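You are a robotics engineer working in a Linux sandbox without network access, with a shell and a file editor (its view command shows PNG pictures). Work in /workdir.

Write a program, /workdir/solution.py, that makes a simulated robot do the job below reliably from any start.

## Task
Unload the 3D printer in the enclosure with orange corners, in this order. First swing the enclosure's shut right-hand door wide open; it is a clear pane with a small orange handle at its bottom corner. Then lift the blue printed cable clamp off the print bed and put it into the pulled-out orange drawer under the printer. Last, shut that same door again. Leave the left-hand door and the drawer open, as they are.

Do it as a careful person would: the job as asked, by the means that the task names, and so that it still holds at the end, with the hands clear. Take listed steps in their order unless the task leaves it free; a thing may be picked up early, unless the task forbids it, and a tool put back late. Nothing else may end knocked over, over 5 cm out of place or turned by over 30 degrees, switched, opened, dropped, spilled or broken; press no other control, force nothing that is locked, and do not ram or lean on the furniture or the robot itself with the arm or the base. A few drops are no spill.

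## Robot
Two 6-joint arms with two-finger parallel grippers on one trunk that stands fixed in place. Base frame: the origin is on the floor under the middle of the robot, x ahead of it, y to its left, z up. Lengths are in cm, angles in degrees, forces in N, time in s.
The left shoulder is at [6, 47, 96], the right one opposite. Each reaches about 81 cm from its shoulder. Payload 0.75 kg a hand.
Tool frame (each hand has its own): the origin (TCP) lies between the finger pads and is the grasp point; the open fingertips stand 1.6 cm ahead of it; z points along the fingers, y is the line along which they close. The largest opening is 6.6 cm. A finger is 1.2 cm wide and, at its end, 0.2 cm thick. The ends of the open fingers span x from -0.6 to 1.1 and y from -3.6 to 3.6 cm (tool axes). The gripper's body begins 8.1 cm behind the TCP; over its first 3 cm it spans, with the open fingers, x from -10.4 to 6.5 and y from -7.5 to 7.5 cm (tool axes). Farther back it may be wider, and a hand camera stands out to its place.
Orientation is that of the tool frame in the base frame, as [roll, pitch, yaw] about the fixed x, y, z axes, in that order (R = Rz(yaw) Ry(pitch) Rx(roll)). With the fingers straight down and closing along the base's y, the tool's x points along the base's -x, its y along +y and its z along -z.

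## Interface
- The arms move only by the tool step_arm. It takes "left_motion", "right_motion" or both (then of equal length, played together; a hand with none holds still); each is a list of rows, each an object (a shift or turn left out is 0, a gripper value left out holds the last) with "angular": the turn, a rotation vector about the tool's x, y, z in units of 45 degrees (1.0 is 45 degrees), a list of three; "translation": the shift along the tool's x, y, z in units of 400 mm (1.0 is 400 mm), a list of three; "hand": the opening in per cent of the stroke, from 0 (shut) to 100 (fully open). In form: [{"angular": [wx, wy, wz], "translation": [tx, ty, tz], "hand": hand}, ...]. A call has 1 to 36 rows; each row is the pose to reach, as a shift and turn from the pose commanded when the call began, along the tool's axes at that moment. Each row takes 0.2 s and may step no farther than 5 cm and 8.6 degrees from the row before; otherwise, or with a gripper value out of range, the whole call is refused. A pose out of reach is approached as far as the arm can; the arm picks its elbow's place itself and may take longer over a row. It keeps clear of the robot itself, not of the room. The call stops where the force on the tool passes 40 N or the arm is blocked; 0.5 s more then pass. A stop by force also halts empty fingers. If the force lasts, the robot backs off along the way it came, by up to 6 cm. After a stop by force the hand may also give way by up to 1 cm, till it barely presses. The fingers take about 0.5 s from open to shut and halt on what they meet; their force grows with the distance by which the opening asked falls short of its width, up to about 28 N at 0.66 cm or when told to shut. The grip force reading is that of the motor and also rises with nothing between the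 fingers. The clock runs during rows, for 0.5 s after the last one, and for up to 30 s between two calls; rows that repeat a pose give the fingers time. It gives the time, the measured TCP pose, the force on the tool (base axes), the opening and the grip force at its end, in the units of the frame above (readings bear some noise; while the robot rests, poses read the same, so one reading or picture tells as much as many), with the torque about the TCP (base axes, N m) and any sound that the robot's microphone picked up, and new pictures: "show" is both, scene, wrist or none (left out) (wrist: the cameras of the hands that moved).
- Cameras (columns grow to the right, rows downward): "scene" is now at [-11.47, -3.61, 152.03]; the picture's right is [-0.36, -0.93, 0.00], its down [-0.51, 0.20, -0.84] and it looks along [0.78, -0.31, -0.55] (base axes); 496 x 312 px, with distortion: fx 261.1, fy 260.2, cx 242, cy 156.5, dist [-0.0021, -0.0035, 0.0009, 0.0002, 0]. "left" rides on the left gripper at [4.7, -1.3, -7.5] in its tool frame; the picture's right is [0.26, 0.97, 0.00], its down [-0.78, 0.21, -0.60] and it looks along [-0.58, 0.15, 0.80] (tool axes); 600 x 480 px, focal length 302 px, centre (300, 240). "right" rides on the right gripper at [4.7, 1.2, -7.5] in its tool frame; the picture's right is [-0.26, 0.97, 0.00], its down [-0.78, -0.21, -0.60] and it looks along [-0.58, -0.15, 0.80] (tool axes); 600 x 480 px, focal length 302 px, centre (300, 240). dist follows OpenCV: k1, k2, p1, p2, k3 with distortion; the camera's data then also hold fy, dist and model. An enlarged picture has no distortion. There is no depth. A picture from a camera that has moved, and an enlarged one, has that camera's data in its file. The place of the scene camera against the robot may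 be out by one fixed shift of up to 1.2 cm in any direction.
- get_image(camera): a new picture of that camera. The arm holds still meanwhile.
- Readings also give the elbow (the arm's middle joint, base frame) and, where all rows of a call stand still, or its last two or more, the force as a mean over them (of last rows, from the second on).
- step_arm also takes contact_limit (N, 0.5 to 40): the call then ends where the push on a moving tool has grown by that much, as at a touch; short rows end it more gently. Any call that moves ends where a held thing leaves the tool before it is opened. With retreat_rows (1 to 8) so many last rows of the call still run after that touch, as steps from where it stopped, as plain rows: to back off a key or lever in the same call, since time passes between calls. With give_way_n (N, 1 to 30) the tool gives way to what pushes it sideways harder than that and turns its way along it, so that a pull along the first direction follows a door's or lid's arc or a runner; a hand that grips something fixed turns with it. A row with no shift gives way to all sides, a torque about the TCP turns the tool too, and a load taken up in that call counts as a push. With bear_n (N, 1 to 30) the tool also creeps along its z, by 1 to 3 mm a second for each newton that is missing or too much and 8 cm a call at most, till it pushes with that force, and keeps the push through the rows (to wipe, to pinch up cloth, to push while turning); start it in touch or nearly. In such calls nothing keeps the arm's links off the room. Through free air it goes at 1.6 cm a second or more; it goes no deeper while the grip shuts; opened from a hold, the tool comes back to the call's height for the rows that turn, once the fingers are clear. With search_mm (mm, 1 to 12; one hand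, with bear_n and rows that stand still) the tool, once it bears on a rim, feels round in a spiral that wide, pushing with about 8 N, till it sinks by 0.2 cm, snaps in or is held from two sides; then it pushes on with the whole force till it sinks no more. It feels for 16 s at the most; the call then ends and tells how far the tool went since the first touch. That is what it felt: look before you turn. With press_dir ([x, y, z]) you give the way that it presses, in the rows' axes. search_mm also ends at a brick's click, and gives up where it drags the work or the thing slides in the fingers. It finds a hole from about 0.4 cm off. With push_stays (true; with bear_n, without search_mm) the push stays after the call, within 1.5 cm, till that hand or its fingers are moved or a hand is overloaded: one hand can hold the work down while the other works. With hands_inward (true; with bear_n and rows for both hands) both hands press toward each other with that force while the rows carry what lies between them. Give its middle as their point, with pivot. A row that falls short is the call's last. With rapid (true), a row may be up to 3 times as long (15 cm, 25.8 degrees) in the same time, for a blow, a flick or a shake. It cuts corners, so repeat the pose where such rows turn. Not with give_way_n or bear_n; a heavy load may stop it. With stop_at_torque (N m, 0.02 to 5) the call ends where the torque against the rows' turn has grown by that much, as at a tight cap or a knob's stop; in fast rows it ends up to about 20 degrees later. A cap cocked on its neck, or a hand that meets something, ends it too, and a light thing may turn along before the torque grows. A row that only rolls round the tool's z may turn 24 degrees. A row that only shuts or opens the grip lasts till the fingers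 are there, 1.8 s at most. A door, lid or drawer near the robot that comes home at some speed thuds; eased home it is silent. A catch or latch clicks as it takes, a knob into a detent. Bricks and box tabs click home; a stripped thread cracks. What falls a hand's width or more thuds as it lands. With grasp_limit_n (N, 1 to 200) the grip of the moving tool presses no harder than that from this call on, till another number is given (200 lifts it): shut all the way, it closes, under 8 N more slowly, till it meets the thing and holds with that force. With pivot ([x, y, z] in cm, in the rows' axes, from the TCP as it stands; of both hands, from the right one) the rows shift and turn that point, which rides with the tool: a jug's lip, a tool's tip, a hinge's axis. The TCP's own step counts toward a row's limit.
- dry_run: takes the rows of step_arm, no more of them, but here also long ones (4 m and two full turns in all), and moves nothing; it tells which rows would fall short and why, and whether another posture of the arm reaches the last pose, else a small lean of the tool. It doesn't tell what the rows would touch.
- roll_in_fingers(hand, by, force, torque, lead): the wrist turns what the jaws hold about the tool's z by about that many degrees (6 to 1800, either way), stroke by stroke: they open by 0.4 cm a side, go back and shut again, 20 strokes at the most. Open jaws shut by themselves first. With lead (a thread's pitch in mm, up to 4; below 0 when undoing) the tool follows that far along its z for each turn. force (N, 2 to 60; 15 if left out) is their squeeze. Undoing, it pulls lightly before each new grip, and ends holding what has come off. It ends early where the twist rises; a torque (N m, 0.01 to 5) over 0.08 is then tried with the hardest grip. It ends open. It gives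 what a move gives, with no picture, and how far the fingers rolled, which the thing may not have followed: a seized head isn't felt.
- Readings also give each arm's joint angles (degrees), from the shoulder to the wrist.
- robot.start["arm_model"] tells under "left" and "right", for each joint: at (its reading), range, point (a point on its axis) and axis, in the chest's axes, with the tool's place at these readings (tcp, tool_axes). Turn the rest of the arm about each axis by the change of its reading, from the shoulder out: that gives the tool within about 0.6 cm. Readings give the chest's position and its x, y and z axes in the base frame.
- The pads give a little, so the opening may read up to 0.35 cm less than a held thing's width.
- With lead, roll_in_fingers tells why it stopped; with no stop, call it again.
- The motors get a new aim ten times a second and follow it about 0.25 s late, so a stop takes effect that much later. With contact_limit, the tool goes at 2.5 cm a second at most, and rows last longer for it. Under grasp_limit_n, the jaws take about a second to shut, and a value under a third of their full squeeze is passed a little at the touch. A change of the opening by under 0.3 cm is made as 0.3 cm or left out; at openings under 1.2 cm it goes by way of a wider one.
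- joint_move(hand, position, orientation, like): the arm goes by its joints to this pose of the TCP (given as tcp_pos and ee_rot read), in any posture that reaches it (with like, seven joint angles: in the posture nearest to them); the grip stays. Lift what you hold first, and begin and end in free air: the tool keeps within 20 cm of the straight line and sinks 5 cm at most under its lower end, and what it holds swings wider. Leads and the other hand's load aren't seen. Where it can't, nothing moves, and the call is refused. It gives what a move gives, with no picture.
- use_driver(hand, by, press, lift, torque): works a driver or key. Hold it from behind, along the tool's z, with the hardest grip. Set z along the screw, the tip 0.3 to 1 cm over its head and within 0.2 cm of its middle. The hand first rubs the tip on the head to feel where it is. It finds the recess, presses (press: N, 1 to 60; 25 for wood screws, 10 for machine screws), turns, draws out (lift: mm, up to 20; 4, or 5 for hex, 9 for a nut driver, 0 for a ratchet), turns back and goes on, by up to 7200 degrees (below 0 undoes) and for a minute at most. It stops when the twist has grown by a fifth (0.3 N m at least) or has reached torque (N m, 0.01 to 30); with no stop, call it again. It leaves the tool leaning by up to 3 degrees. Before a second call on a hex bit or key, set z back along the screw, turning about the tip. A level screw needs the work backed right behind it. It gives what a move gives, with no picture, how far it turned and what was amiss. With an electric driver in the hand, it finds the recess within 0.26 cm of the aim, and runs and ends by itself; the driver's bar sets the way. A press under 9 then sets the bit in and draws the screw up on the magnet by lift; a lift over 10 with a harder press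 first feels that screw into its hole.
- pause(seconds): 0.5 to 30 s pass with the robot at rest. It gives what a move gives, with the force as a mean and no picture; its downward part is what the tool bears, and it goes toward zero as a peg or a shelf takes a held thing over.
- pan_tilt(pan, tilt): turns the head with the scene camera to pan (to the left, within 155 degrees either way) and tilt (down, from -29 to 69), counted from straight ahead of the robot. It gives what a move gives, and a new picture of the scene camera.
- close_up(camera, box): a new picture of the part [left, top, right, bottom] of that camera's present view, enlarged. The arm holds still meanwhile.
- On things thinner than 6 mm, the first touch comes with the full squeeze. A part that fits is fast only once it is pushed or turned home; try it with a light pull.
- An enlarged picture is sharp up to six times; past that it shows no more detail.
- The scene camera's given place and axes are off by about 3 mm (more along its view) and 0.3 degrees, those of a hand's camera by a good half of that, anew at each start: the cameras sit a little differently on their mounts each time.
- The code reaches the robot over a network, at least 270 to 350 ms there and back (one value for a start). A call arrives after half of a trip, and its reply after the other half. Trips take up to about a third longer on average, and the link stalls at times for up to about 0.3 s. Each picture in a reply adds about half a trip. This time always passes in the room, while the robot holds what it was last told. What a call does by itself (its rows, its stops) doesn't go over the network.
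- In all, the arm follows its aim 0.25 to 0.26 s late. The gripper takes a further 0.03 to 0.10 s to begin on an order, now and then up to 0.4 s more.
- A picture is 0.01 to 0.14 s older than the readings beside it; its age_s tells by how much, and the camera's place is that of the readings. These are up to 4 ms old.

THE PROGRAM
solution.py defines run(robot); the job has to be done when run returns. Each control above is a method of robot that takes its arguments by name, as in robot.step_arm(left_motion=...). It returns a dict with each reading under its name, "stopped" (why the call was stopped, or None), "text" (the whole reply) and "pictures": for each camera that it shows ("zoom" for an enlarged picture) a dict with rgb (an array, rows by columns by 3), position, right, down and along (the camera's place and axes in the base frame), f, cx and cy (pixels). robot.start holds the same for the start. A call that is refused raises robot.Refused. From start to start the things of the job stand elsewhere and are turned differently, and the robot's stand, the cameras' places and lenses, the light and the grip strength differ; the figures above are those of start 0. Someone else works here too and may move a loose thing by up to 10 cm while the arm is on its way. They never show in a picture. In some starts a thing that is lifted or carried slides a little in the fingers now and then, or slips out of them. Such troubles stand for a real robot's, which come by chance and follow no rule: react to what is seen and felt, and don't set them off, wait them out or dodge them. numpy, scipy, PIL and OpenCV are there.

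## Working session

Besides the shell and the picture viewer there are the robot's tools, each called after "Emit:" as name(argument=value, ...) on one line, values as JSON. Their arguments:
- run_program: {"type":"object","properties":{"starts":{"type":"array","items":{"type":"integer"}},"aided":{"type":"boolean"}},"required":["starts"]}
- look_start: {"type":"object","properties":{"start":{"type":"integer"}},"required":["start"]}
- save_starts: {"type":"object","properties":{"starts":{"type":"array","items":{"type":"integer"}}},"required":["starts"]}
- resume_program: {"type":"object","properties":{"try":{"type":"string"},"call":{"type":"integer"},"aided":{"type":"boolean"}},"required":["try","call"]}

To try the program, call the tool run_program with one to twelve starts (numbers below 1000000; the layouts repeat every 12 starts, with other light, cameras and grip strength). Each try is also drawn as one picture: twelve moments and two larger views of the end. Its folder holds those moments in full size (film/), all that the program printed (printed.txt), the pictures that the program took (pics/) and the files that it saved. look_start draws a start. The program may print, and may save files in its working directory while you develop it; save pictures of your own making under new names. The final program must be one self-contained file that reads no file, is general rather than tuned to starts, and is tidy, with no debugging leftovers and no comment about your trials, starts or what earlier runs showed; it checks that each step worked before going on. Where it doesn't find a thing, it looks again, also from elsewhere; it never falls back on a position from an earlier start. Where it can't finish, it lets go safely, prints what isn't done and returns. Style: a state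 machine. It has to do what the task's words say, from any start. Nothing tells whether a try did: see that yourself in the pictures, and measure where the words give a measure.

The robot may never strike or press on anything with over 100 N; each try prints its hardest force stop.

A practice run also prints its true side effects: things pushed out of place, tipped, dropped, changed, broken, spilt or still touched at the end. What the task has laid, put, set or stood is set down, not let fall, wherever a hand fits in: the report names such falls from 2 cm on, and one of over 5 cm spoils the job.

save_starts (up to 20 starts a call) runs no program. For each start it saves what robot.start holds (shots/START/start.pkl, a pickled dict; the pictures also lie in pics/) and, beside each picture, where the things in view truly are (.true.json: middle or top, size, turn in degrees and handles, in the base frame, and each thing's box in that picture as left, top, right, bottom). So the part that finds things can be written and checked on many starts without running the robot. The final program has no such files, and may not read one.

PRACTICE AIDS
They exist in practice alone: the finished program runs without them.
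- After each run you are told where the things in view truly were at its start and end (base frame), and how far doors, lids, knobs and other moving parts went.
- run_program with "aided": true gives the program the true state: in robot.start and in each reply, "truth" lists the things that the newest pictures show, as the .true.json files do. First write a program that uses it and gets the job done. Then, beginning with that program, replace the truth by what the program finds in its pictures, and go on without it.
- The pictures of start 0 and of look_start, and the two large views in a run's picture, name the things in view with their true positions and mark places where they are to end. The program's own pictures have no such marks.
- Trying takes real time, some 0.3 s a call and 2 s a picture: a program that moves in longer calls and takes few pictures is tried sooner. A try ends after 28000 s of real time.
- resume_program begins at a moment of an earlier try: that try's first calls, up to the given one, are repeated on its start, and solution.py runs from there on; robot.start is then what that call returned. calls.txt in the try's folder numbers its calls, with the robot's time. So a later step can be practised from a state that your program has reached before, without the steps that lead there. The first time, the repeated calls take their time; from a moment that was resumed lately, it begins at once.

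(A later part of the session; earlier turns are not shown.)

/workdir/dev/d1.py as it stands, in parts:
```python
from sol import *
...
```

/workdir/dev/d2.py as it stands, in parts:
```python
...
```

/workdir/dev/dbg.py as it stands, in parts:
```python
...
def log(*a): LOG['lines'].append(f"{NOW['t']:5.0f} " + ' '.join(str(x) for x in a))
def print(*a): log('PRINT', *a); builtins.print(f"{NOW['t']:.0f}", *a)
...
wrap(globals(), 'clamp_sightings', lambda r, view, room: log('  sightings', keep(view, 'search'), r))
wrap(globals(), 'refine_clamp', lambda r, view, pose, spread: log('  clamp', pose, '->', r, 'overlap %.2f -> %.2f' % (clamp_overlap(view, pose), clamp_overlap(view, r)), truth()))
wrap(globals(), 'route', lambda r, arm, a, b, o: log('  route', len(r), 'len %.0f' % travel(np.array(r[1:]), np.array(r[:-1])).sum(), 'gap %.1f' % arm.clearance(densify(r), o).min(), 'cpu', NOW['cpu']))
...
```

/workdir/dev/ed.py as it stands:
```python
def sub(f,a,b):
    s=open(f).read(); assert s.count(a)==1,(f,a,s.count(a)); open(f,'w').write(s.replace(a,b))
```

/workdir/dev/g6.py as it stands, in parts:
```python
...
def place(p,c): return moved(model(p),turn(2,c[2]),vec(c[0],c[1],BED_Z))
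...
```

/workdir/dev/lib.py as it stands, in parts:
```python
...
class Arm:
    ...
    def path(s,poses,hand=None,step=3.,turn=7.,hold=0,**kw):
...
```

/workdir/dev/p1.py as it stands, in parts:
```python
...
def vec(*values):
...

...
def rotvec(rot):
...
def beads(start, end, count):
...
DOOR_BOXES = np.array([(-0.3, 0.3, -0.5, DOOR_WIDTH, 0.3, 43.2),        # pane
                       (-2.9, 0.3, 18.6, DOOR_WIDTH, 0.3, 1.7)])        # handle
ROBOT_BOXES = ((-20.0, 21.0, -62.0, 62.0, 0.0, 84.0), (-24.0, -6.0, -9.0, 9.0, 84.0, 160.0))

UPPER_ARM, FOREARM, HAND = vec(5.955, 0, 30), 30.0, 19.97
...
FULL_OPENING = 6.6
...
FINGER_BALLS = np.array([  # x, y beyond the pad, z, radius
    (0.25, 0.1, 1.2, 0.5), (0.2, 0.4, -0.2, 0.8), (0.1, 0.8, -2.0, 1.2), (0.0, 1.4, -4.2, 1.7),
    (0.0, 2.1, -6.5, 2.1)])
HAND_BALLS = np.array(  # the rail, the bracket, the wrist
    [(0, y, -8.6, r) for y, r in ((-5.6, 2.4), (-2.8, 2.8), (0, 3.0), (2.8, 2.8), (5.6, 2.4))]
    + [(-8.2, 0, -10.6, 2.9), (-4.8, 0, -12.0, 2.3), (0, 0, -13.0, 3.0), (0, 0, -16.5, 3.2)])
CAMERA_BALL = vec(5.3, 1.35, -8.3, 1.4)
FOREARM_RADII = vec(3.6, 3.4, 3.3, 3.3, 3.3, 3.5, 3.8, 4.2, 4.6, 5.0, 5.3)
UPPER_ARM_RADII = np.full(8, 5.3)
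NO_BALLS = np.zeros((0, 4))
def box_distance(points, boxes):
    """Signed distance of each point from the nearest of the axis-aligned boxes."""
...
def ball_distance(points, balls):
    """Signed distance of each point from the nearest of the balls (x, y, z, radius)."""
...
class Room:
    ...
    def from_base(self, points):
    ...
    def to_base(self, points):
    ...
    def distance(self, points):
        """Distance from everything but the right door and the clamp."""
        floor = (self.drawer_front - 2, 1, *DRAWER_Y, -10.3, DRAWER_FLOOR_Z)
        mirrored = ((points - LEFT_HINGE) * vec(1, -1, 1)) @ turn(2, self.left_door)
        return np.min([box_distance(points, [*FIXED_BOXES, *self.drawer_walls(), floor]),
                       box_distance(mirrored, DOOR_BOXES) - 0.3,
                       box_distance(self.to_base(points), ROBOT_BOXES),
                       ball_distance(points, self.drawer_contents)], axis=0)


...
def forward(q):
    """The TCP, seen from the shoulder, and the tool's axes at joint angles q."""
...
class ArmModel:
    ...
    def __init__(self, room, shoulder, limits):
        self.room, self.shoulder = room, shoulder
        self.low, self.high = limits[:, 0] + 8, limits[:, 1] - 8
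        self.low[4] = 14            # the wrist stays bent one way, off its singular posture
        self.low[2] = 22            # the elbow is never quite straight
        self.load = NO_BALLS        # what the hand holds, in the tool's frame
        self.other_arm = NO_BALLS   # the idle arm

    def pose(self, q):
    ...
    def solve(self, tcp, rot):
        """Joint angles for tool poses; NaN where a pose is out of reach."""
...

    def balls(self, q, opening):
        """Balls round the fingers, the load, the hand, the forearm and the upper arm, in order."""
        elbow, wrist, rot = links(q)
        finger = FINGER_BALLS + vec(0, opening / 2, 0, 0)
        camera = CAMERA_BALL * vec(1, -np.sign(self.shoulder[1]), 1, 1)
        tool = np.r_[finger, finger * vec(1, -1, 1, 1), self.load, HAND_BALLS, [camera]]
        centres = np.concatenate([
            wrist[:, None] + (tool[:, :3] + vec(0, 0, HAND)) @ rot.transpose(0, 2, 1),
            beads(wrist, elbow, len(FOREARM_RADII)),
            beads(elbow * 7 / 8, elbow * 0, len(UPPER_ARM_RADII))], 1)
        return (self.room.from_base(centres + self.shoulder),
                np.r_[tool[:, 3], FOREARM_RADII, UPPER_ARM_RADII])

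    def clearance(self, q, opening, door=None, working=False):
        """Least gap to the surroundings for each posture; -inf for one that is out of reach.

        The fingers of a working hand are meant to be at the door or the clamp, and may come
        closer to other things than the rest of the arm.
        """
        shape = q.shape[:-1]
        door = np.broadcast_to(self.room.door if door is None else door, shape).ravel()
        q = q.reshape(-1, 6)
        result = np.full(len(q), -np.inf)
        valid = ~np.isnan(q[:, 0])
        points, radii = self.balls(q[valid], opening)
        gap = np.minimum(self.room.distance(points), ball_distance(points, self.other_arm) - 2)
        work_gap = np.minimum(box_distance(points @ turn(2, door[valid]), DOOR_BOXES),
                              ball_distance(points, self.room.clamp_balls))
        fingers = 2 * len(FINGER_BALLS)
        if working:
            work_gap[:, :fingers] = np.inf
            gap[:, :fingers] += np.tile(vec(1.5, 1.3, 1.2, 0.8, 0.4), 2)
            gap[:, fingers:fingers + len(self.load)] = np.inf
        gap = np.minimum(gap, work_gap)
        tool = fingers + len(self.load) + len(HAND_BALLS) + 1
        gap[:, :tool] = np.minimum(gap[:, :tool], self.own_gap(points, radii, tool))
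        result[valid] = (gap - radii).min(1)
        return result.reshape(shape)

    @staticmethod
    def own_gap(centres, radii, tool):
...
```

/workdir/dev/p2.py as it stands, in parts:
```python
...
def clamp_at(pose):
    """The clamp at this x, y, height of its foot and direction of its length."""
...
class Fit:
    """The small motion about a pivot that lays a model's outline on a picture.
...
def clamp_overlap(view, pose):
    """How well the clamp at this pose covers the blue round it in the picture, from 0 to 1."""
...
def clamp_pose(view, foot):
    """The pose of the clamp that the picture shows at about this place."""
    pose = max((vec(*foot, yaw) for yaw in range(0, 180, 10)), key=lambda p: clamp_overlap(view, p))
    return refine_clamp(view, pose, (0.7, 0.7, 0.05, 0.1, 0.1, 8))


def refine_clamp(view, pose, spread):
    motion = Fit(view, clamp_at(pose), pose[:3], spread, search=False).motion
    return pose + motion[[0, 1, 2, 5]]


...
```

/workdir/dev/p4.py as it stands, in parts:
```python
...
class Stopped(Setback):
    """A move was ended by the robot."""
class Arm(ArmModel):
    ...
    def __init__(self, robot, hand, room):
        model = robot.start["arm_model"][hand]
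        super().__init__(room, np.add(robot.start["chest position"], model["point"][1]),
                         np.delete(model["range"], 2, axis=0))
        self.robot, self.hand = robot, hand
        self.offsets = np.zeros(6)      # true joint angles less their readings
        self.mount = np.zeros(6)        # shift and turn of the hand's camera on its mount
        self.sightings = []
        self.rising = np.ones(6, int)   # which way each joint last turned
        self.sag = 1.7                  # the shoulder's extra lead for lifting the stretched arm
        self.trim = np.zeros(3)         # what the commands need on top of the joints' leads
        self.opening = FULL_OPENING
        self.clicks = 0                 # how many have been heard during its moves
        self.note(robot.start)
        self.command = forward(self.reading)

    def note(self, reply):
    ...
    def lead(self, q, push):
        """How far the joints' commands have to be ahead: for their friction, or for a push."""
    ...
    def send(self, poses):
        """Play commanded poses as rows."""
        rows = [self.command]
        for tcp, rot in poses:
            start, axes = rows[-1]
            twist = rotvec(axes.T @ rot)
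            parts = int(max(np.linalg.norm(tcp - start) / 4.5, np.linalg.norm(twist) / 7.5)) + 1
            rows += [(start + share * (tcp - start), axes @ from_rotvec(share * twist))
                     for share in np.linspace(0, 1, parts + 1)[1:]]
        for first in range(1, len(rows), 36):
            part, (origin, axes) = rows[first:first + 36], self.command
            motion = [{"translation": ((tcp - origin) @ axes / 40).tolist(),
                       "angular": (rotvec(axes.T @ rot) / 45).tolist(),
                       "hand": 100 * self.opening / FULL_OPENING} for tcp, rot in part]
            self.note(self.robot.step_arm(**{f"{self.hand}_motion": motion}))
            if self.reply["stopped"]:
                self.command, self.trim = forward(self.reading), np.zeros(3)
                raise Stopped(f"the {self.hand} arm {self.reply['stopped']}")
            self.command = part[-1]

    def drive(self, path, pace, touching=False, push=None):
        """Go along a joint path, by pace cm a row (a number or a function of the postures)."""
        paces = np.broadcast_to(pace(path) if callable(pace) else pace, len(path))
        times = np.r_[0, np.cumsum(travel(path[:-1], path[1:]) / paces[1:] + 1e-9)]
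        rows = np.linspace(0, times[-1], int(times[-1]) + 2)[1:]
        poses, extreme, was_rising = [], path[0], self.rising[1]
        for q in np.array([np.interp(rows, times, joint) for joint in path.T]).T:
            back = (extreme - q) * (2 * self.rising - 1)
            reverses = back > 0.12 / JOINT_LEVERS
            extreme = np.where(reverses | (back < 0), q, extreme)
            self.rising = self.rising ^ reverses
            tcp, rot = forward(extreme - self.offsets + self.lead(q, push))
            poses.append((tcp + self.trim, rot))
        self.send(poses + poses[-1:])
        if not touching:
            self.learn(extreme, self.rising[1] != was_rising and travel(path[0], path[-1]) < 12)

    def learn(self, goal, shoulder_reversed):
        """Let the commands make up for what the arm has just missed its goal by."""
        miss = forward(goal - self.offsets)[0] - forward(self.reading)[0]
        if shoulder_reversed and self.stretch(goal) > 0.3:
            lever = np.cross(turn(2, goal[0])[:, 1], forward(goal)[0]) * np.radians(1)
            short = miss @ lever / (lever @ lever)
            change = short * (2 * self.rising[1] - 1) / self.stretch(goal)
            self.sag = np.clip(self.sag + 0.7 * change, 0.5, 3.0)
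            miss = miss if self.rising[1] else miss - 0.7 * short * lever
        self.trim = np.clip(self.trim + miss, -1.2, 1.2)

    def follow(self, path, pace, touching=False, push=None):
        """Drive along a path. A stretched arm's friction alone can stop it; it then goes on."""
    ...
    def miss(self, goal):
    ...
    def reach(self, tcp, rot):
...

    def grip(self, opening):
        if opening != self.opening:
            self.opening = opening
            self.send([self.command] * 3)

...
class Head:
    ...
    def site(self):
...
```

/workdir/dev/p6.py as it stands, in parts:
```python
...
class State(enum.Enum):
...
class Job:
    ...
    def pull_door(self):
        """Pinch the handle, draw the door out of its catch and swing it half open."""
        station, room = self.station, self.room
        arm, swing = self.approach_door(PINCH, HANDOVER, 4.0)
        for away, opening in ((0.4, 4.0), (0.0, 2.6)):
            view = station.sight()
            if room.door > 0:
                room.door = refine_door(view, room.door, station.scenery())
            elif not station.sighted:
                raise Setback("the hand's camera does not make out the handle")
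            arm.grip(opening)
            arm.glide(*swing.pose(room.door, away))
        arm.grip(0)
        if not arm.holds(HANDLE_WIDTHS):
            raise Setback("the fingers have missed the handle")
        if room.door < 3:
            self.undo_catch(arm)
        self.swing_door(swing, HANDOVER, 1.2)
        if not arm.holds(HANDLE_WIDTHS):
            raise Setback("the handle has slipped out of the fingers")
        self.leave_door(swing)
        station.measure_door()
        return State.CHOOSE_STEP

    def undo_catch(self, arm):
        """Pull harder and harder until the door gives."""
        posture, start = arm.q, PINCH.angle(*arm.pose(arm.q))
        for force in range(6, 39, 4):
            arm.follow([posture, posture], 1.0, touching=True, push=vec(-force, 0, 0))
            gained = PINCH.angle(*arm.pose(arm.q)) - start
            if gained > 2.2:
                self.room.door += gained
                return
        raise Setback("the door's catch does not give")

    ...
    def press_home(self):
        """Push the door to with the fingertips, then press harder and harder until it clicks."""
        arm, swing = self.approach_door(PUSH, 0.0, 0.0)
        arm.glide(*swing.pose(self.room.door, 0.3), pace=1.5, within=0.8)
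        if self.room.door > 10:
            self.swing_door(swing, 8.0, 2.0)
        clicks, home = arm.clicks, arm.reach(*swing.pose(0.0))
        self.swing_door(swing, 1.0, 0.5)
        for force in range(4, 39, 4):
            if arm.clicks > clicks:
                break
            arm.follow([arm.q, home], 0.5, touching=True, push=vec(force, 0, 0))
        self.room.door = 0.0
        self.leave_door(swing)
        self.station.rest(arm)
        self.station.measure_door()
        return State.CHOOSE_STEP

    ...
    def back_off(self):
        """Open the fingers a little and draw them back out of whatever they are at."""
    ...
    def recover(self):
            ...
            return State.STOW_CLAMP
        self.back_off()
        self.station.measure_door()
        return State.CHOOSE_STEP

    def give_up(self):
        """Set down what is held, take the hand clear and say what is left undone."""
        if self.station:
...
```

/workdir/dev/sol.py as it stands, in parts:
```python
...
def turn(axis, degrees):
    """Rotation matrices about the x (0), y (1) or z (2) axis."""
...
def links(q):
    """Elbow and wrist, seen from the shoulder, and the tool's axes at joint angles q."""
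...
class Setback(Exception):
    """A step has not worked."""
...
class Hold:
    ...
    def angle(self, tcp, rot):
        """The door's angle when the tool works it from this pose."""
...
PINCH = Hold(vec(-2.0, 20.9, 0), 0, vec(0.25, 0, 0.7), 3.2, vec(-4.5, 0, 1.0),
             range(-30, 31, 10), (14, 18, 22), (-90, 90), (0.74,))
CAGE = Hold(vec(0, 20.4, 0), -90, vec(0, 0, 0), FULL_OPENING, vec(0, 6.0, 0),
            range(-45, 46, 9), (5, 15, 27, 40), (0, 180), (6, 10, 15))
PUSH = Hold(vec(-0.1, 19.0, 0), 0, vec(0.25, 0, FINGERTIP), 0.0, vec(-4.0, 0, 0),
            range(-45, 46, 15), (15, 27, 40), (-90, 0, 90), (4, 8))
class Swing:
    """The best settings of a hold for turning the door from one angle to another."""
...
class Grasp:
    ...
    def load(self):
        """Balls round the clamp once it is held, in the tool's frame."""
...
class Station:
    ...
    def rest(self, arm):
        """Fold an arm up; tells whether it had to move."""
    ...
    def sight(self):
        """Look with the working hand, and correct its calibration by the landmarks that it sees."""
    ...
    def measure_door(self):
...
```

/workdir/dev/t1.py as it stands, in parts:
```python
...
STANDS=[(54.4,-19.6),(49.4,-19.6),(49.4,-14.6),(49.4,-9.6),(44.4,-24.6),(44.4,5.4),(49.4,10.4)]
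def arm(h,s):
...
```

```bash
cd /workdir/runs; cut -c1-200 012_start8/log.txt | head -70; echo; cut -c1-200 012_start7/log.txt | head -48
```

```text
    0 == SURVEY 
    0   fit 0 [-0.77  0.39 -0.08 -0.01  0.01  0.4 ] 72 0.76
    2   setting 1 105.18
    2   route 2 len 40 gap 6.7 cpu 0.0
    6   l p=[-23.29  71.43  19.15] miss=[-0.06  0.27  0.06] e=115 up=0 trim=[ 0.07 -0.23 -0.06] F=[ 5. -2. 10.] w=6.6 
    6   route 2 len 77 gap 4.3 cpu 0.0
   11   r p=[-28.1  -22.7   15.74] miss=[-0.07  0.1  -0.01] e=125 up=0 trim=[ 0.07 -0.1   0.01] F=[6. 2. 8.] w=6.6 
   11   fit 2 [-0.43 -0.14  0.65 -0.06  0.    0.  ] 169 0.88
   11   setting 3 104.52
   11   setting 4 -12.74
   11   setting 5 0.17
   11   fit 6 [ 0.    0.    0.01 -0.    0.   -0.16] 48 0.96
   11   door 0.0  TRUE clamp [14.3 24.1  7.5] yaw 148 tilt 0 door 0.0
   11 == PULL_DOOR  TRUE clamp [14.3 24.1  7.5] yaw 148 tilt 0 door 0.0
   11   swing right [[-20.0, 22.0, 90.0, 0.74], [-20.0, 22.0, 90.0, 0.74]] 2.15 cpu 0.1
   11   route 10 len 110 gap 3.2 cpu 0.1
   20   r p=[-7.96 15.91 10.26] miss=[ 0.04 -0.09  0.26] e=95 up=1 trim=[ 0.03 -0.01 -0.25] F=[ -6. -12.  -1.] w=6.6 
   20   fit 7 [ 0.67 -0.76 -0.49 -0.1  -0.52 -1.2 ] 181 0.88
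   20   calib site [ 44.26 -24.56  93.21   0.35] off [ 0.18 -0.17 -0.15  0.93 -0.44 -1.24] mount [ 0.03  0.04 -0.06  0.01  0.   -0.01] chi 1.9
   23   grip 4.0 -> 4.0
   23   route 7 len 63 gap 2.5 cpu 0.1
   33   r p=[-7.24 20.69  1.49] miss=[-0.05 -0.2  -0.52] e=74 up=1 trim=[0.06 0.15 0.29] F=[-1. -6.  3.] w=4.0 
   33   fit 8 [ 0.05  0.26 -0.33 -0.   -0.08 -0.63] 215 0.87
   33   calib site [ 44.31 -24.35  92.96   0.15] off [ 0.24 -0.27  0.16  0.9  -0.8  -1.11] mount [ 0.2  -0.03 -0.01  0.06  0.04 -0.01] chi 7.9
   33   grip 4.0 -> 4.0
   36   r p=[-4.29 21.22  1.58] miss=[0.2  0.34 0.18] e=69 up=1 trim=[-0.14 -0.19  0.11] F=[ -6. -18.   2.] w=4.0 
   38   r p=[-4.38 20.85  1.83] miss=[ 0.11 -0.04  0.42] e=70 up=0 trim=[-0.16 -0.14  0.01] F=[ 7. 21. -6.] w=4.0 
   39   r p=[-4.53 20.77  1.25] miss=[-0.03 -0.12 -0.15] e=70 up=1 trim=[-0.1  -0.05  0.17] F=[ -5. -13.   3.] w=4.0 
   39   fit 9 [ 0.03  0.01 -0.02  0.08 -0.3   0.02] 161 0.79
   39   fit 10 [ 0.02  0.01 -0.02  0.06 -0.32  0.01] 159 0.78
   39   calib site [ 44.26 -24.36  93.05   0.15] off [ 0.23 -0.4   0.06  1.05 -0.7  -1.47] mount [ 0.15 -0.   -0.01 -0.01 -0.02 -0.05] chi 7.8
   42   grip 2.6 -> 2.6
   43   r p=[-2.73 20.95  1.12] miss=[-0.04  0.07  0.12] e=68 up=1 trim=[-0.06 -0.12  0.05] F=[-4. -8.  2.] w=2.6 
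   45   grip 0 -> 1.2
   46   r p=[-2.76 20.96  1.1 ] miss=[-0.06 -0.01  0.01] e=68 up=1 trim=[-0.06 -0.12  0.05] F=[11.  8. -0.] w=1.17 T-6.0
   48   r p=[-2.94 20.95  1.08] miss=[-0.24 -0.02 -0.01] e=68 up=1 trim=[-0.06 -0.12  0.05] F=[16. 10.  1.] w=1.17 T-10.0
   49   r p=[-3.74 20.95  1.08] miss=[-1.04 -0.02 -0.01] e=68 up=1 trim=[-0.06 -0.12  0.05] F=[ 7. -6.  2.] w=1.17 T-14.0
   68   r p=[-19.4    7.95   1.11] miss=[ 0.04 -0.16  0.11] e=153 up=0 trim=[-0.06 -0.12  0.05] F=[ 2. 12. -4.] w=1.17 T
   69   grip 3.2 -> 3.17
   72   r p=[-21.75   3.92   1.81] miss=[-0.04 -0.16 -0.2 ] e=160 up=0 trim=[-0.02  0.05  0.25] F=[ 5. 12. -6.] w=3.17 
   72   setting 11 62.49
   72   fit 12 [ 0.    0.    0.   -0.    0.   -0.57] 10 0.48
   72   door 62.5  TRUE clamp [14.3 24.1  7.5] yaw 148 tilt 0 door 59.9
   72 == WIDEN_DOOR  TRUE clamp [14.3 24.1  7.5] yaw 148 tilt 0 door 59.9
   72   swing right [[0.0, 27.0, 180.0, 6.0], [-45.0, 27.0, 180.0, 6.0]] 1.32 cpu 0.6
   77   grip 6.6 -> 6.58
   77   route 14 len 87 gap 2.6 cpu 0.3
   83   r p=[-23.29  12.21   6.22] miss=[0.13 0.02 0.22] e=96 up=1 trim=[-0.14  0.02  0.03] F=[  0. -14.  -0.] w=6.58 
   86   r p=[-18.23   9.52   5.98] miss=[-0.14  0.1  -0.02] e=103 up=0 trim=[-0.   -0.08  0.03] F=[ 0. 16. -3.] w=6.58 
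   88   grip 2.8 -> 2.78
   98   r p=[-16.06 -12.58   6.  ] miss=[ 0.01 -0.03  0.  ] e=157 up=0 trim=[-0.   -0.08  0.03] F=[ 2. 13. -2.] w=2.78 T
  101   grip 6.6 -> 6.58
  106   r p=[-20.7  -16.44   5.95] miss=[ 0.08 -0.16 -0.05] e=163 up=0 trim=[-0.08  0.09  0.08] F=[ 6. 12. -1.] w=6.58 
  106   route 10 len 113 gap 1.2 cpu 0.1
  107   r p=[-21.04 -17.14   5.38] miss=[  6.78   5.44 -10.24] e=164 up=1 trim=[-1.2 -1.2  1.2] F=[0. 6. 2.] w=6.58 
  107   setting 13 127.97
  107   fit 14 [-0.    0.   -0.02 -0.   -0.    0.2 ] 37 0.71
  107   door 128.2  TRUE clamp [14.3 24.1  7.5] yaw 148 tilt 0 door 129.0
  107 == FIND_CLAMP  TRUE clamp [14.3 24.1  7.5] yaw 148 tilt 0 door 129.0
  107   route 10 len 107 gap 1.6 cpu 0.1
  115   r p=[-26.97 -16.75  12.75] miss=[ 0.85  5.83 -2.87] e=133 up=0 trim=[-1.2 -1.2  1.2] F=[ 4. -2. -8.] w=6.58 
  115   sightings 15 [array([13.89, 24.22,  6.5 ]), array([5.86, 9.13, 0.  ]), array([35.51,  1.3 ,  0.  ]), array([35.82, 37.33,  0.  ])]
  115   fit 16 [ 0.22 -0.1   0.   -0.   -0.   -2.89] 79 0.63
  115   clamp [ 13.89  24.22   6.5  150.  ] -> [ 14.11  24.12   6.5  147.11] overlap 0.83 -> 0.90  TRUE clamp [14.3 24.1  7.5] yaw 148 tilt 0 door 129.0
  115   setting 17 -12.74
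  115 == PICK_CLAMP  TRUE clamp [14.3 24.1  7.5] yaw 148 tilt 0 door 129.0
  115   grasp left score -inf gap -inf skew -48 dip 20
  115   grasp right score -0.1 gap 2.0 skew 48 dip 40
  115   place [ -4.74   8.25  -9.9  -16.  ] score 3.5 gap 1.5 dip 56 tilt 16 cpu 3.1
  115   grip 6.6 -> 6.58

    0 == SURVEY 
    0   fit 0 [-0.25  0.43  0.01  0.    0.   -0.23] 62 0.73
    2   setting 1 104.1
    2   route 11 len 132 gap 3.2 cpu 0.1
    8   l p=[-30.85  47.33  48.8 ] miss=[-1.02 -9.11 29.77] e=42 up=0 trim=[ 1.06  1.2  -1.2 ] F=[ 4.  0. 16.] w=6.6 
    8   route 8 len 125 gap 3.4 cpu 0.1
   15   r p=[-29.58 -37.67  18.9 ] miss=[-0.13 -0.11 -0.13] e=116 up=0 trim=[0.13 0.11 0.13] F=[5. 2. 8.] w=6.6 
   15   fit 2 [-0.45 -0.26  0.29 -0.01  0.   -0.01] 154 0.82
   15   setting 3 104.48
   15   setting 4 -12.81
   15   setting 5 0.18
   15   fit 6 [-0.    0.    0.    0.    0.   -0.11] 53 0.98
   15   door 0.0  TRUE clamp [10.8 21.3  7.5] yaw 116 tilt 0 door 0.0
   15 == PULL_DOOR  TRUE clamp [10.8 21.3  7.5] yaw 116 tilt 0 door 0.0
   15   swing right [[20.0, 22.0, -90.0, 0.74], [-10.0, 22.0, -90.0, 0.74]] 1.26 cpu 0.0
   15   route 10 len 65 gap 3.2 cpu 0.1
   20   l p=[-30.88  47.57  48.62] miss=[-1.49 -9.13 29.88] e=42 up=0 trim=[ 1.2  1.2 -1.2] F=[  1.  -0. -18.] w=6.6 
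   20   route 9 len 168 gap 3.6 cpu 0.1
   28   r p=[-7.84 16.44 10.05] miss=[0.16 0.44 0.05] e=30 up=1 trim=[-0.03 -0.32  0.07] F=[-12. -28.  -7.] w=6.6 
   28   fit 7 [-0.47  0.11 -0.49  0.72  0.6   0.58] 182 0.9
   28   calib site [ 49.61 -10.04  93.11  -0.1 ] off [-0.06 -0.13 -0.07 -0.84  0.58 -0.22] mount [ 0.01  0.02  0.02  0.   -0.01 -0.01] chi 0.6
   30   grip 4.0 -> 4.0
   30   route 10 len 32 gap 2.5 cpu 0.1
   34   r p=[-7.25 20.59  2.16] miss=[-0.06 -0.33  0.16] e=60 up=1 trim=[ 0.03  0.   -0.08] F=[2. 5. 5.] w=4.0 
   34   fit 8 [ 0.13 -0.02 -0.11  0.4  -0.06 -0.07] 108 0.88
   34   calib site [49.9  -9.92 92.87  0.02] off [-0.08 -0.    0.18 -1.09  0.4  -0.1 ] mount [-0.14  0.06  0.16  0.04  0.02  0.03] chi 5.2
   34   grip 4.0 -> 4.0
   38   r p=[-4.44 20.97  1.37] miss=[ 0.06  0.05 -0.04] e=53 up=1 trim=[-0.03 -0.05 -0.05] F=[-11. -22.   3.] w=4.0 
   38   fit 9 [-0.01 -0.02  0.04 -0.01 -0.06 -0.16] 106 0.88
   38   calib site [49.87 -9.9  92.95  0.09] off [-0.14 -0.05  0.13 -0.96  0.11 -0.38] mount [-0.06  0.07  0.11  0.02  0.02  0.02] chi 4.8
   40   grip 2.6 -> 2.6
   42   r p=[-2.82 20.99  0.94] miss=[-0.12  0.08 -0.06] e=50 up=1 trim=[ 0.09 -0.13  0.01] F=[-14. -25.   3.] w=2.6 
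   44   grip 0 -> 1.23
   45   r p=[-2.84 21.03  1.02] miss=[-0.09 -0.01  0.05] e=50 up=1 trim=[ 0.09 -0.13  0.01] F=[15. 15. -2.] w=1.23 T-6.0
   46   r p=[-2.89 21.04  1.02] miss=[-0.14  0.    0.05] e=50 up=1 trim=[ 0.09 -0.13  0.01] F=[19. 17. -1.] w=1.23 T-10.0
   48   r p=[-2.94 21.08  1.  ] miss=[-0.19  0.04  0.03] e=50 up=1 trim=[ 0.09 -0.13  0.01] F=[ 10. -19.  -0.] w=1.23 T-14.0
   49   r p=[-2.93 21.09  1.01] miss=[-0.18  0.05  0.04] e=50 up=1 trim=[ 0.09 -0.13  0.01] F=[20. -5.  2.] w=1.23 T-18.0
   50   r p=[-2.94 21.1   1.01] miss=[-0.19  0.06  0.04] e=50 up=1 trim=[ 0.09 -0.13  0.01] F=[ 15. -32.  -0.] w=1.23 T-22.0
   52   r p=[-2.86 21.03  1.02] miss=[-0.11 -0.01  0.05] e=50 up=1 trim=[ 0.09 -0.13  0.01] F=[ 6. -6. -1.] w=1.25 T-26.0
   53   r p=[-2.89 21.06  1.03] miss=[-0.14  0.02  0.06] e=50 up=1 trim=[ 0.09 -0.13  0.01] F=[  4. -16.   1.] w=1.25 T-30.0
   55   r p=[-2.9  21.08  1.03] miss=[-0.15  0.04  0.06] e=50 up=1 trim=[ 0.09 -0.13  0.01] F=[  2. -31.   1.] w=1.25 T-34.0
   56 STOP stopped in row 2 (right hand): the force on the tool passed its limit at 40 N (the readings are from after the stop); the commanded pose is now the measured one
   56   r p=[-2.81 21.02  1.02] miss=[-0.07 -0.02  0.05] e=50 up=1 trim=[0. 0. 0.] F=[-1. -2. -1.] w=1.25 T-38.0
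   56 PRINT Setback in PULL_DOOR: the right arm stopped in row 2 (right hand): the force on the tool passed its limit at 40 N (the readings are from after the stop); the commanded pose is now the meas
   56 == RECOVER  TRUE clamp [10.8 21.3  7.5] yaw 116 tilt 0 door 0.0
   58   grip 2.8 -> 2.75
   62   r p=[-6.39 19.73  4.71] miss=[-0.15 -0.03  1.03] e=62 up=0 trim=[0. 0. 0.] F=[11. 24. -5.] w=2.75 T
   62   setting 10 1.49
```

```bash
cd /workdir/dev; cat > t8.py <<'E'
from t1 import *
for s in range(12):
    d=pickle.load(open(f'../shots/{s}/start.pkl','rb'))
    o=''
    for h in ('left','right'):
        q=np.delete(d[h+'_joint angles'],2); w=links(q)[1]
        o+=f" {q} wr {w@turn(2,q[0])[:,0]:.1f} tcp {np.array(d[h+'_tcp_pos'])}"
    print(s,o)
print(d['arm_model']['left']['range'])
E
python t8.py; cat d2.py | head -3; python d3.py
```

```text
0  [  0.1 -18.9  89.4  -0.1 110.    0.1] wr 24.2 tcp [ 30.   47.  116.4] [ 49.   -0.8  70.2   0.  111.2  48.9] wr 33.6 tcp [ 27.9 -21.8 116.7]
1  [ 35.6 -14.7  85.   -0.1 110.2  35.5] wr 26.4 tcp [ 27.3  31.8 116.7] [  0.  -19.3  90.8   0.  108.9  -0.2] wr 24.2 tcp [ 30.  -47.  115.8]
2  [ 60.4  27.7  27.9   0.2 124.6  60.4] wr 44.0 tcp [ 27.7   8.8 116.8] [ 49.5   5.6  62.2   0.  112.7  49.3] wr 36.6 tcp [ 29.7 -19.3 116.6]
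3  [ -0.1 -18.8  88.9   0.1 110.4  -0.2] wr 24.2 tcp [ 30.   47.  116.5] [ 48.9  -1.1  70.5   0.  111.1  48.9] wr 33.5 tcp [ 27.9 -21.9 116.7]
4  [ 48.8  -4.4  74.4   0.1 110.6  48.7] wr 31.8 tcp [ 26.8  23.2 116.7] [  0.  -19.2  90.8   0.1 108.9  -0.2] wr 24.2 tcp [ 30.1 -47.  115.8]
5  [  0.  -17.5  84.3   0.  113.7  -0.2] wr 24.2 tcp [ 30.1  47.  118.2] [ 49.2   5.6  57.8   0.  117.2  49.1] wr 35.7 tcp [ 29.1 -20.1 118.7]
6  [ -0.1 -19.1  89.9   0.  109.6  -0.2] wr 24.1 tcp [ 30.   47.  116.2] [ 49.2   3.2  65.4   0.2 112.1  49.5] wr 35.6 tcp [ 29.  -20.3 116.6]
7  [ 59.8  18.6  43.5   0.2 118.5  59.8] wr 41.7 tcp [ 26.8  11.1 116.6] [ 59.6  14.3  50.2   0.  116.2  59.6] wr 40.3 tcp [ 26.2 -12.5 116.6]
8  [  0.2 -17.3  83.7  -0.1 114.1   0.1] wr 24.3 tcp [ 30.1  47.  118.5] [ 36.2  -8.6  74.6   0.  114.5  36.1] wr 28.8 tcp [ 29.1 -30.1 118.8]
9  [ 37.1  -4.2  74.2   0.1 110.6  37. ] wr 31.9 tcp [ 31.3  27.8 116.6] [  0.  -19.3  90.7  -0.1 108.9  -0.1] wr 24.1 tcp [ 30.1 -47.  115.8]
10  [ 36.  -11.9  82.2  -0.1 110.2  35.9] wr 27.9 tcp [ 28.5  30.7 116.8] [  0.  -19.2  90.7  -0.1 108.9  -0.2] wr 24.2 tcp [ 30.1 -47.  115.8]
11  [  0.1 -19.   89.5  -0.1 109.8   0.1] wr 24.1 tcp [ 30.1  47.  116.3] [ 37.2  -4.3  74.3   0.  110.6  37.1] wr 31.9 tcp [ 31.3 -27.9 116.6]
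[[-175.0, 175.0], [-104.0, 70.0], [0.0, 0.0], [2.0, 178.0], [-175.0, 175.0], [-105.0, 126.0], [-175.0, 175.0]]
from d1 import *
from t1 import LIM
np.set_printoptions(precision=1,suppress=True,linewidth=200)
29714 185
39
[83.8 17.8  0.2 15.7  9.4 90.8  6.   3.9] 649.621326661585
[ 7.3  0.4  0.4  0.2  0.1  0.   0.  -0.  -0.1 -0.1 -0.1 -0.2 -0.2 -0.2 -0.2 -0.2 -0.2 -0.2 -0.2 -0.3] [121  42  21   1]
good below 0,-1,-2 [np.int64(121), np.int64(22), np.int64(6)]
[-95.5   7.8  98.3 -94.5  53.8  62.8] [25.4 36.9 23.4  7.3]
[  7.8  -5.7 141.2  -2.7  88.  112.9] [3.2 0.4 1.7 5.5]
[-12.7 -17.  153.9  30.5  66.7  -9.4] [1.3 0.4 4.7 6.7]
[ -9.8   1.6 141.6  -8.6 104.3  28.7] [7.5 0.9 0.2 4.6]
[102.7  -8.3 145.2 -11.4  72.  139.6] [1.2 0.1 4.2 6.4]
[ -94.1  -47.8  150.9  -22.   102.7 -112.4] [10.1  3.4  0.   4.7]
[[9.6 2.6 0.2 5.6]
 [9.8 3.3 6.1 6.7]]
```

```bash
cd /workdir/dev; python - <<'E'
from ed import sub
# ---- p1
sub('p1.py',"""ROBOT_BOXES = ((-20.0, 21.0, -62.0, 62.0, 0.0, 84.0), (-24.0, -6.0, -9.0, 9.0, 84.0, 160.0))
""","""TRUNK_BOXES = ((-20.0, 18.5, -62.0, 62.0, 0.0, 84.0), (-24.0, 1.0, -11.0, 11.0, 84.0, 160.0))
ARM_FOOT = (-6.0, 9.7, -9.4, 9.4, -96.0, -5.2)      # seen from the shoulder
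""")
sub('p1.py',"""                       box_distance(self.to_base(points), ROBOT_BOXES),
""","")
sub('p1.py',"""        self.load = NO_BALLS        # what the hand holds, in the tool's frame
""","""        self.offsets = np.zeros(6)  # true joint angles less their readings
        self.shyness = 0.5          # how far it stays from where the robot stops it to spare itself
        self.load = NO_BALLS        # what the hand holds, in the tool's frame
""")
s=open('p1.py').read(); i=s.index('    def balls(self, q, opening):')
s=s[:i]+'''    def balls(self, q, opening):
        """Balls round the fingers, the load, the hand, the forearm and the upper arm, in order.

        Gives their centres in the base frame, and their radii.
        """
        elbow, wrist, rot = links(q)
        finger = FINGER_BALLS + vec(0, opening / 2, 0, 0)
        camera = CAMERA_BALL * vec(1, -np.sign(self.shoulder[1]), 1, 1)
        tool = np.r_[finger, finger * vec(1, -1, 1, 1), self.load, HAND_BALLS, [camera]]
        centres = np.concatenate([
            wrist[:, None] + (tool[:, :3] + vec(0, 0, HAND)) @ rot.transpose(0, 2, 1),
            beads(wrist, elbow, len(FOREARM_RADII)),
            beads(elbow * 7 / 8, elbow * 0, len(UPPER_ARM_RADII))], 1)
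        return centres + self.shoulder, np.r_[tool[:, 3], FOREARM_RADII, UPPER_ARM_RADII]

    def clearance(self, q, opening, door=None, working=False):
        """Least gap to the surroundings for each posture; -inf for one that is out of reach.

        The fingers of a working hand are meant to be at the door or the clamp, and may come
        closer to other things than the rest of the arm.
        """
        shape = q.shape[:-1]
        door = np.broadcast_to(self.room.door if door is None else door, shape).ravel()
        q = q.reshape(-1, 6)
        result = np.full(len(q), -np.inf)
        valid = ~np.isnan(q[:, 0])
        centres, radii = self.balls(q[valid], opening)
        points = self.room.from_base(centres)
        gap = np.minimum(self.room.distance(points), ball_distance(centres, self.other_arm) - 2)
        work_gap = np.minimum(box_distance(points @ turn(2, door[valid]), DOOR_BOXES),
                              ball_distance(points, self.room.clamp_balls))
        fingers = 2 * len(FINGER_BALLS)
        if working:
            work_gap[:, :fingers] = np.inf
            gap[:, :fingers] += np.tile(vec(1.5, 1.3, 1.2, 0.8, 0.4), 2)
            gap[:, fingers:fingers + len(self.load)] = np.inf
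        result[valid] = np.minimum((np.minimum(gap, work_gap) - radii).min(1),
                                   2 * (self.own_gap(q[valid], opening) - self.shyness))
        return result.reshape(shape)

    def own_gap(self, q, opening):
        """Least gap to the robot itself, as it reckons it, or to the wrist's singular place."""
        centres, radii = self.balls(q - self.offsets, opening)
        count = len(radii) - len(FOREARM_RADII) - len(UPPER_ARM_RADII)
        tool, upper = centres[:, :count], centres[:, -len(UPPER_ARM_RADII):]
        squares = ((tool ** 2).sum(-1)[..., None] + (upper ** 2).sum(-1)[:, None]
                   - 2 * tool @ upper.transpose(0, 2, 1))
        own = np.minimum(np.sqrt(np.abs(squares.min(-1))) - 6.0,
                         box_distance(tool - self.shoulder, ARM_FOOT))
        outward = ((centres[:, count] - self.shoulder) * turn(2, q[:, 0])[..., 0]).sum(-1)
        return np.min([(own - radii[:count]).min(1), (outward - 5) / 2,
                       (box_distance(centres, TRUNK_BOXES) - radii).min(1)], axis=0)
'''
open('p1.py','w').write(s)
sub('p1.py',"""# the idle arm""","""# the idle arm, in the base frame""")
# ---- p2
sub('p2.py',"""    return refine_clamp(view, pose, (0.7, 0.7, 0.05, 0.1, 0.1, 8))


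def refine_clamp(view, pose, spread):
    motion = Fit(view, clamp_at(pose), pose[:3], spread, search=False).motion
    return pose + motion[[0, 1, 2, 5]]
""","""    return refine_clamp(view, pose, (0.7, 0.7, 0.05, 0.1, 0.1, 8), search=False)


def refine_clamp(view, pose, spread, search):
    return pose + Fit(view, clamp_at(pose), pose[:3], spread, search=search).motion[[0, 1, 2, 5]]
""")
# ---- p4
sub('p4.py',"""        self.offsets = np.zeros(6)      # true joint angles less their readings
""","")
s=open('p4.py').read(); i=s.index('        for first in range(1, len(rows), 36):'); j=s.index('    def drive(self')
s=s[:i]+'''        rows = rows[1:]
        while rows:
            origin, axes = self.command
            part = list(itertools.takewhile(
                lambda row: np.linalg.norm(rotvec(axes.T @ row[1])) < 150, rows[:36]))
            motion = [{"translation": ((tcp - origin) @ axes / 40).tolist(),
                       "angular": (rotvec(axes.T @ rot) / 45).tolist(),
                       "hand": 100 * self.opening / FULL_OPENING} for tcp, rot in part]
            self.note(self.robot.step_arm(**{f"{self.hand}_motion": motion}))
            if self.reply["stopped"]:
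                self.halt(self.reply["stopped"])
            if "out of reach" in self.reply["text"]:
                self.shyness += 0.4
                self.halt("has come to the end of its reach")
            self.command, rows = part[-1], rows[len(part):]

    def halt(self, reason):
        """Begin afresh from where the arm has come to a stand."""
        self.command = forward(self.reading + self.lead(self.q, np.zeros(3)))
        self.trim = np.zeros(3)
        raise Stopped(f"the {self.hand} arm {reason}")

'''+s[j:]
open('p4.py','w').write(s)
sub('p4.py',"""        if not touching:
            self.learn(""","""        if self.miss(path[-1]) > 4 and push is None:
            self.halt("has not got where it was sent")
        if not touching:
            self.learn(""")
sub('p4.py',"np.clip(self.trim + miss, -1.2, 1.2)","np.clip(self.trim + miss, -1.8, 1.8)")
# ---- p6
sub('p6.py','''        posture, start = arm.q, PINCH.angle(*arm.pose(arm.q))
        for force in range(6, 39, 4):
            arm.follow([posture, posture], 1.0, touching=True, push=vec(-force, 0, 0))
            gained = PINCH.angle(*arm.pose(arm.q)) - start
            if gained > 2.2:
''','''        start = PINCH.angle(*arm.pose(arm.q))
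        for force in np.arange(6, 36, 2.5):
            arm.bear(arm.q, -force)
            gained = PINCH.angle(*arm.pose(arm.q)) - start
            if gained > 2.6:
''')
sub('p6.py',"""            arm.follow([arm.q, home], 0.5, touching=True, push=vec(force, 0, 0))
""","""            arm.bear(home, force)
""")
sub('p6.py',"for force in range(4, 39, 4):","for force in range(4, 35, 3):")
sub('p4.py','''    def grip(self, opening):
''','''    def bear(self, posture, force):
        """Push along the enclosure's x, with the force turned a little toward the arm's own line.

        Straight across that line, the friction of shoulder and elbow would lock the arm.
        """
        heading = np.clip(0.55 * (self.q[0] - self.room.site[3]), -28, 28)
        with contextlib.suppress(Stopped):
            self.follow([self.q, posture], 0.5, True, force * turn(2, heading)[:, 0])

    def grip(self, opening):
''')
sub('p6.py',"""            view = station.sight()
            self.clamp = refine_clamp(view, self.clamp, (0.3, 0.3, 0.2, 0.1, 0.1, 2))
            if clamp_overlap(view, self.clamp) < 0.5:
                raise Setback("the clamp is no longer where it was")
""","""            view = station.sight()
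            seen = refine_clamp(view, self.clamp, (0.6, 0.6, 0.6, 0.1, 0.1, 3), search=True)
            if clamp_overlap(view, seen) < 0.6 or np.linalg.norm((seen - self.clamp)[:3]) > 1.8:
                raise Setback("the clamp is no longer where it was")
            self.clamp = seen
""")
sub('p6.py',"""        self.back_off()
        self.station.measure_door()
        return State.CHOOSE_STEP
""","""        self.back_off()
        self.station.measure_door()
        if self.station.rest(self.station.arm):
            self.station.measure_door()
        return State.CHOOSE_STEP
""")
sub('dbg.py',"lambda r, view, pose, spread: log('  clamp'","lambda r, view, pose, spread, search: log('  clamp'")
E
./build.sh dbg.py; cat > t9.py <<'E'
from t1 import *
from multiprocessing import Pool
def one(s):
    out=[]
    for h in 'LR':
        m=arm(h,s); o=f'{s} {h}'
        for name,hold,a,b in (('pinch',PINCH,0,60),('cage',CAGE,60,128),('cage120',CAGE,60,120),('back',CAGE,128,55),('push',PUSH,57,0)):
            w=Swing(m,hold,a,b); o+=f' | {name} {w.score:.1f} '+','.join('%d'%v for v in (w.settings[0,0],*w.settings[1]))
            if np.isfinite(w.score):
                ang=np.r_[a,np.linspace(a,b,20),b]; q=m.solve(*w.pose(ang,np.r_[1,np.zeros(20),1])); o+=f' own {m.own_gap(q,hold.opening).min():.1f}'
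        out.append(o)
    return '\n'.join(out)
print('\n'.join(Pool(2).map(one,STANDS)))
E
python t9.py
```

```text
(54.4, -19.6) L | pinch -inf -30,-30,14,-90,0 | cage -inf -45,-45,5,0,6 | cage120 -inf -45,-45,5,0,6 | back -inf -45,-45,5,0,6 | push -inf -45,-45,15,-90,4
(54.4, -19.6) R | pinch 1.5 0,-20,22,-90,0 own 6.7 | cage 2.2 0,-36,15,0,6 own 4.2 | cage120 2.3 0,-18,15,0,10 own 3.6 | back 2.1 -36,9,5,0,6 own 4.0 | push 2.3 -30,0,15,-90,4 own 6.7
(49.4, -19.6) L | pinch -inf -30,-30,14,-90,0 | cage -inf -45,-45,5,0,6 | cage120 -inf -45,-45,5,0,6 | back -inf -45,-45,5,0,6 | push -inf -45,-45,15,-90,4
(49.4, -19.6) R | pinch 1.8 -10,-20,22,-90,0 own 6.3 | cage 2.2 0,-36,5,0,6 own 2.9 | cage120 2.2 0,-36,5,0,6 own 3.6 | back 2.2 -36,0,5,0,6 own 2.9 | push 2.3 -15,0,15,-90,4 own 6.7
(49.4, -14.6) L | pinch -inf -30,-30,14,-90,0 | cage -inf -45,-45,5,0,6 | cage120 -inf -45,-45,5,0,6 | back -inf -45,-45,5,0,6 | push 1.5 -45,0,15,0,4 own 3.4
(49.4, -14.6) R | pinch 1.4 10,-10,22,-90,0 own 6.7 | cage 2.2 9,-27,15,0,6 own 2.9 | cage120 2.3 9,-9,15,0,10 own 3.0 | back 2.1 -18,18,5,0,15 own 2.6 | push 2.3 -30,0,15,-90,4 own 6.7
(49.4, -9.6) L | pinch -inf -30,-30,14,-90,0 | cage -inf -45,-45,5,0,6 | cage120 -inf -45,-45,5,0,6 | back -inf -45,-45,5,0,6 | push 2.1 -45,0,15,-90,4 own 4.1
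(49.4, -9.6) R | pinch 1.3 20,-10,22,-90,0 own 6.7 | cage 2.1 18,-27,15,0,6 own 2.1 | cage120 2.3 27,0,5,0,10 own 1.8 | back 2.1 -18,27,5,0,6 own 2.2 | push 2.3 -15,15,15,-90,4 own 6.7
(44.4, -24.6) L | pinch -inf -30,-30,14,-90,0 | cage -inf -45,-45,5,0,6 | cage120 -inf -45,-45,5,0,6 | back -inf -45,-45,5,0,6 | push -inf -45,-45,15,-90,4
(44.4, -24.6) R | pinch 2.2 -20,-20,22,90,0 own 5.0 | cage 1.1 -9,-45,27,180,15 own 1.7 | cage120 1.6 -9,-45,15,0,10 own 1.9 | back 1.2 -45,0,27,180,15 own 1.7 | push 2.4 -15,0,15,-90,4 own 5.6
(44.4, 5.4) L | pinch 1.9 0,-10,22,-90,0 own 4.4 | cage 0.3 0,-45,27,0,6 own 0.9 | cage120 0.2 -9,-36,40,180,10 own 1.5 | back 0.3 -45,0,27,0,6 own 0.9 | push 2.4 -15,0,15,-90,4 own 4.9
(44.4, 5.4) R | pinch -inf -30,-30,14,-90,0 | cage -inf -45,-45,5,0,6 | cage120 -inf -45,-45,5,0,6 | back -inf -45,-45,5,0,6 | push -inf -45,-45,15,-90,4
(49.4, 10.4) L | pinch 1.9 10,0,22,-90,0 own 6.7 | cage 2.2 0,-36,15,0,15 own 3.4 | cage120 2.3 0,-27,15,0,15 own 2.4 | back 2.1 -36,9,5,0,6 own 2.8 | push 2.5 0,0,27,-90,4 own 6.7
(49.4, 10.4) R | pinch -inf -30,-30,14,-90,0 | cage -inf -45,-45,5,0,6 | cage120 -inf -45,-45,5,0,6 | back -inf -45,-45,5,0,6 | push -inf -45,-45,15,-90,4
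```

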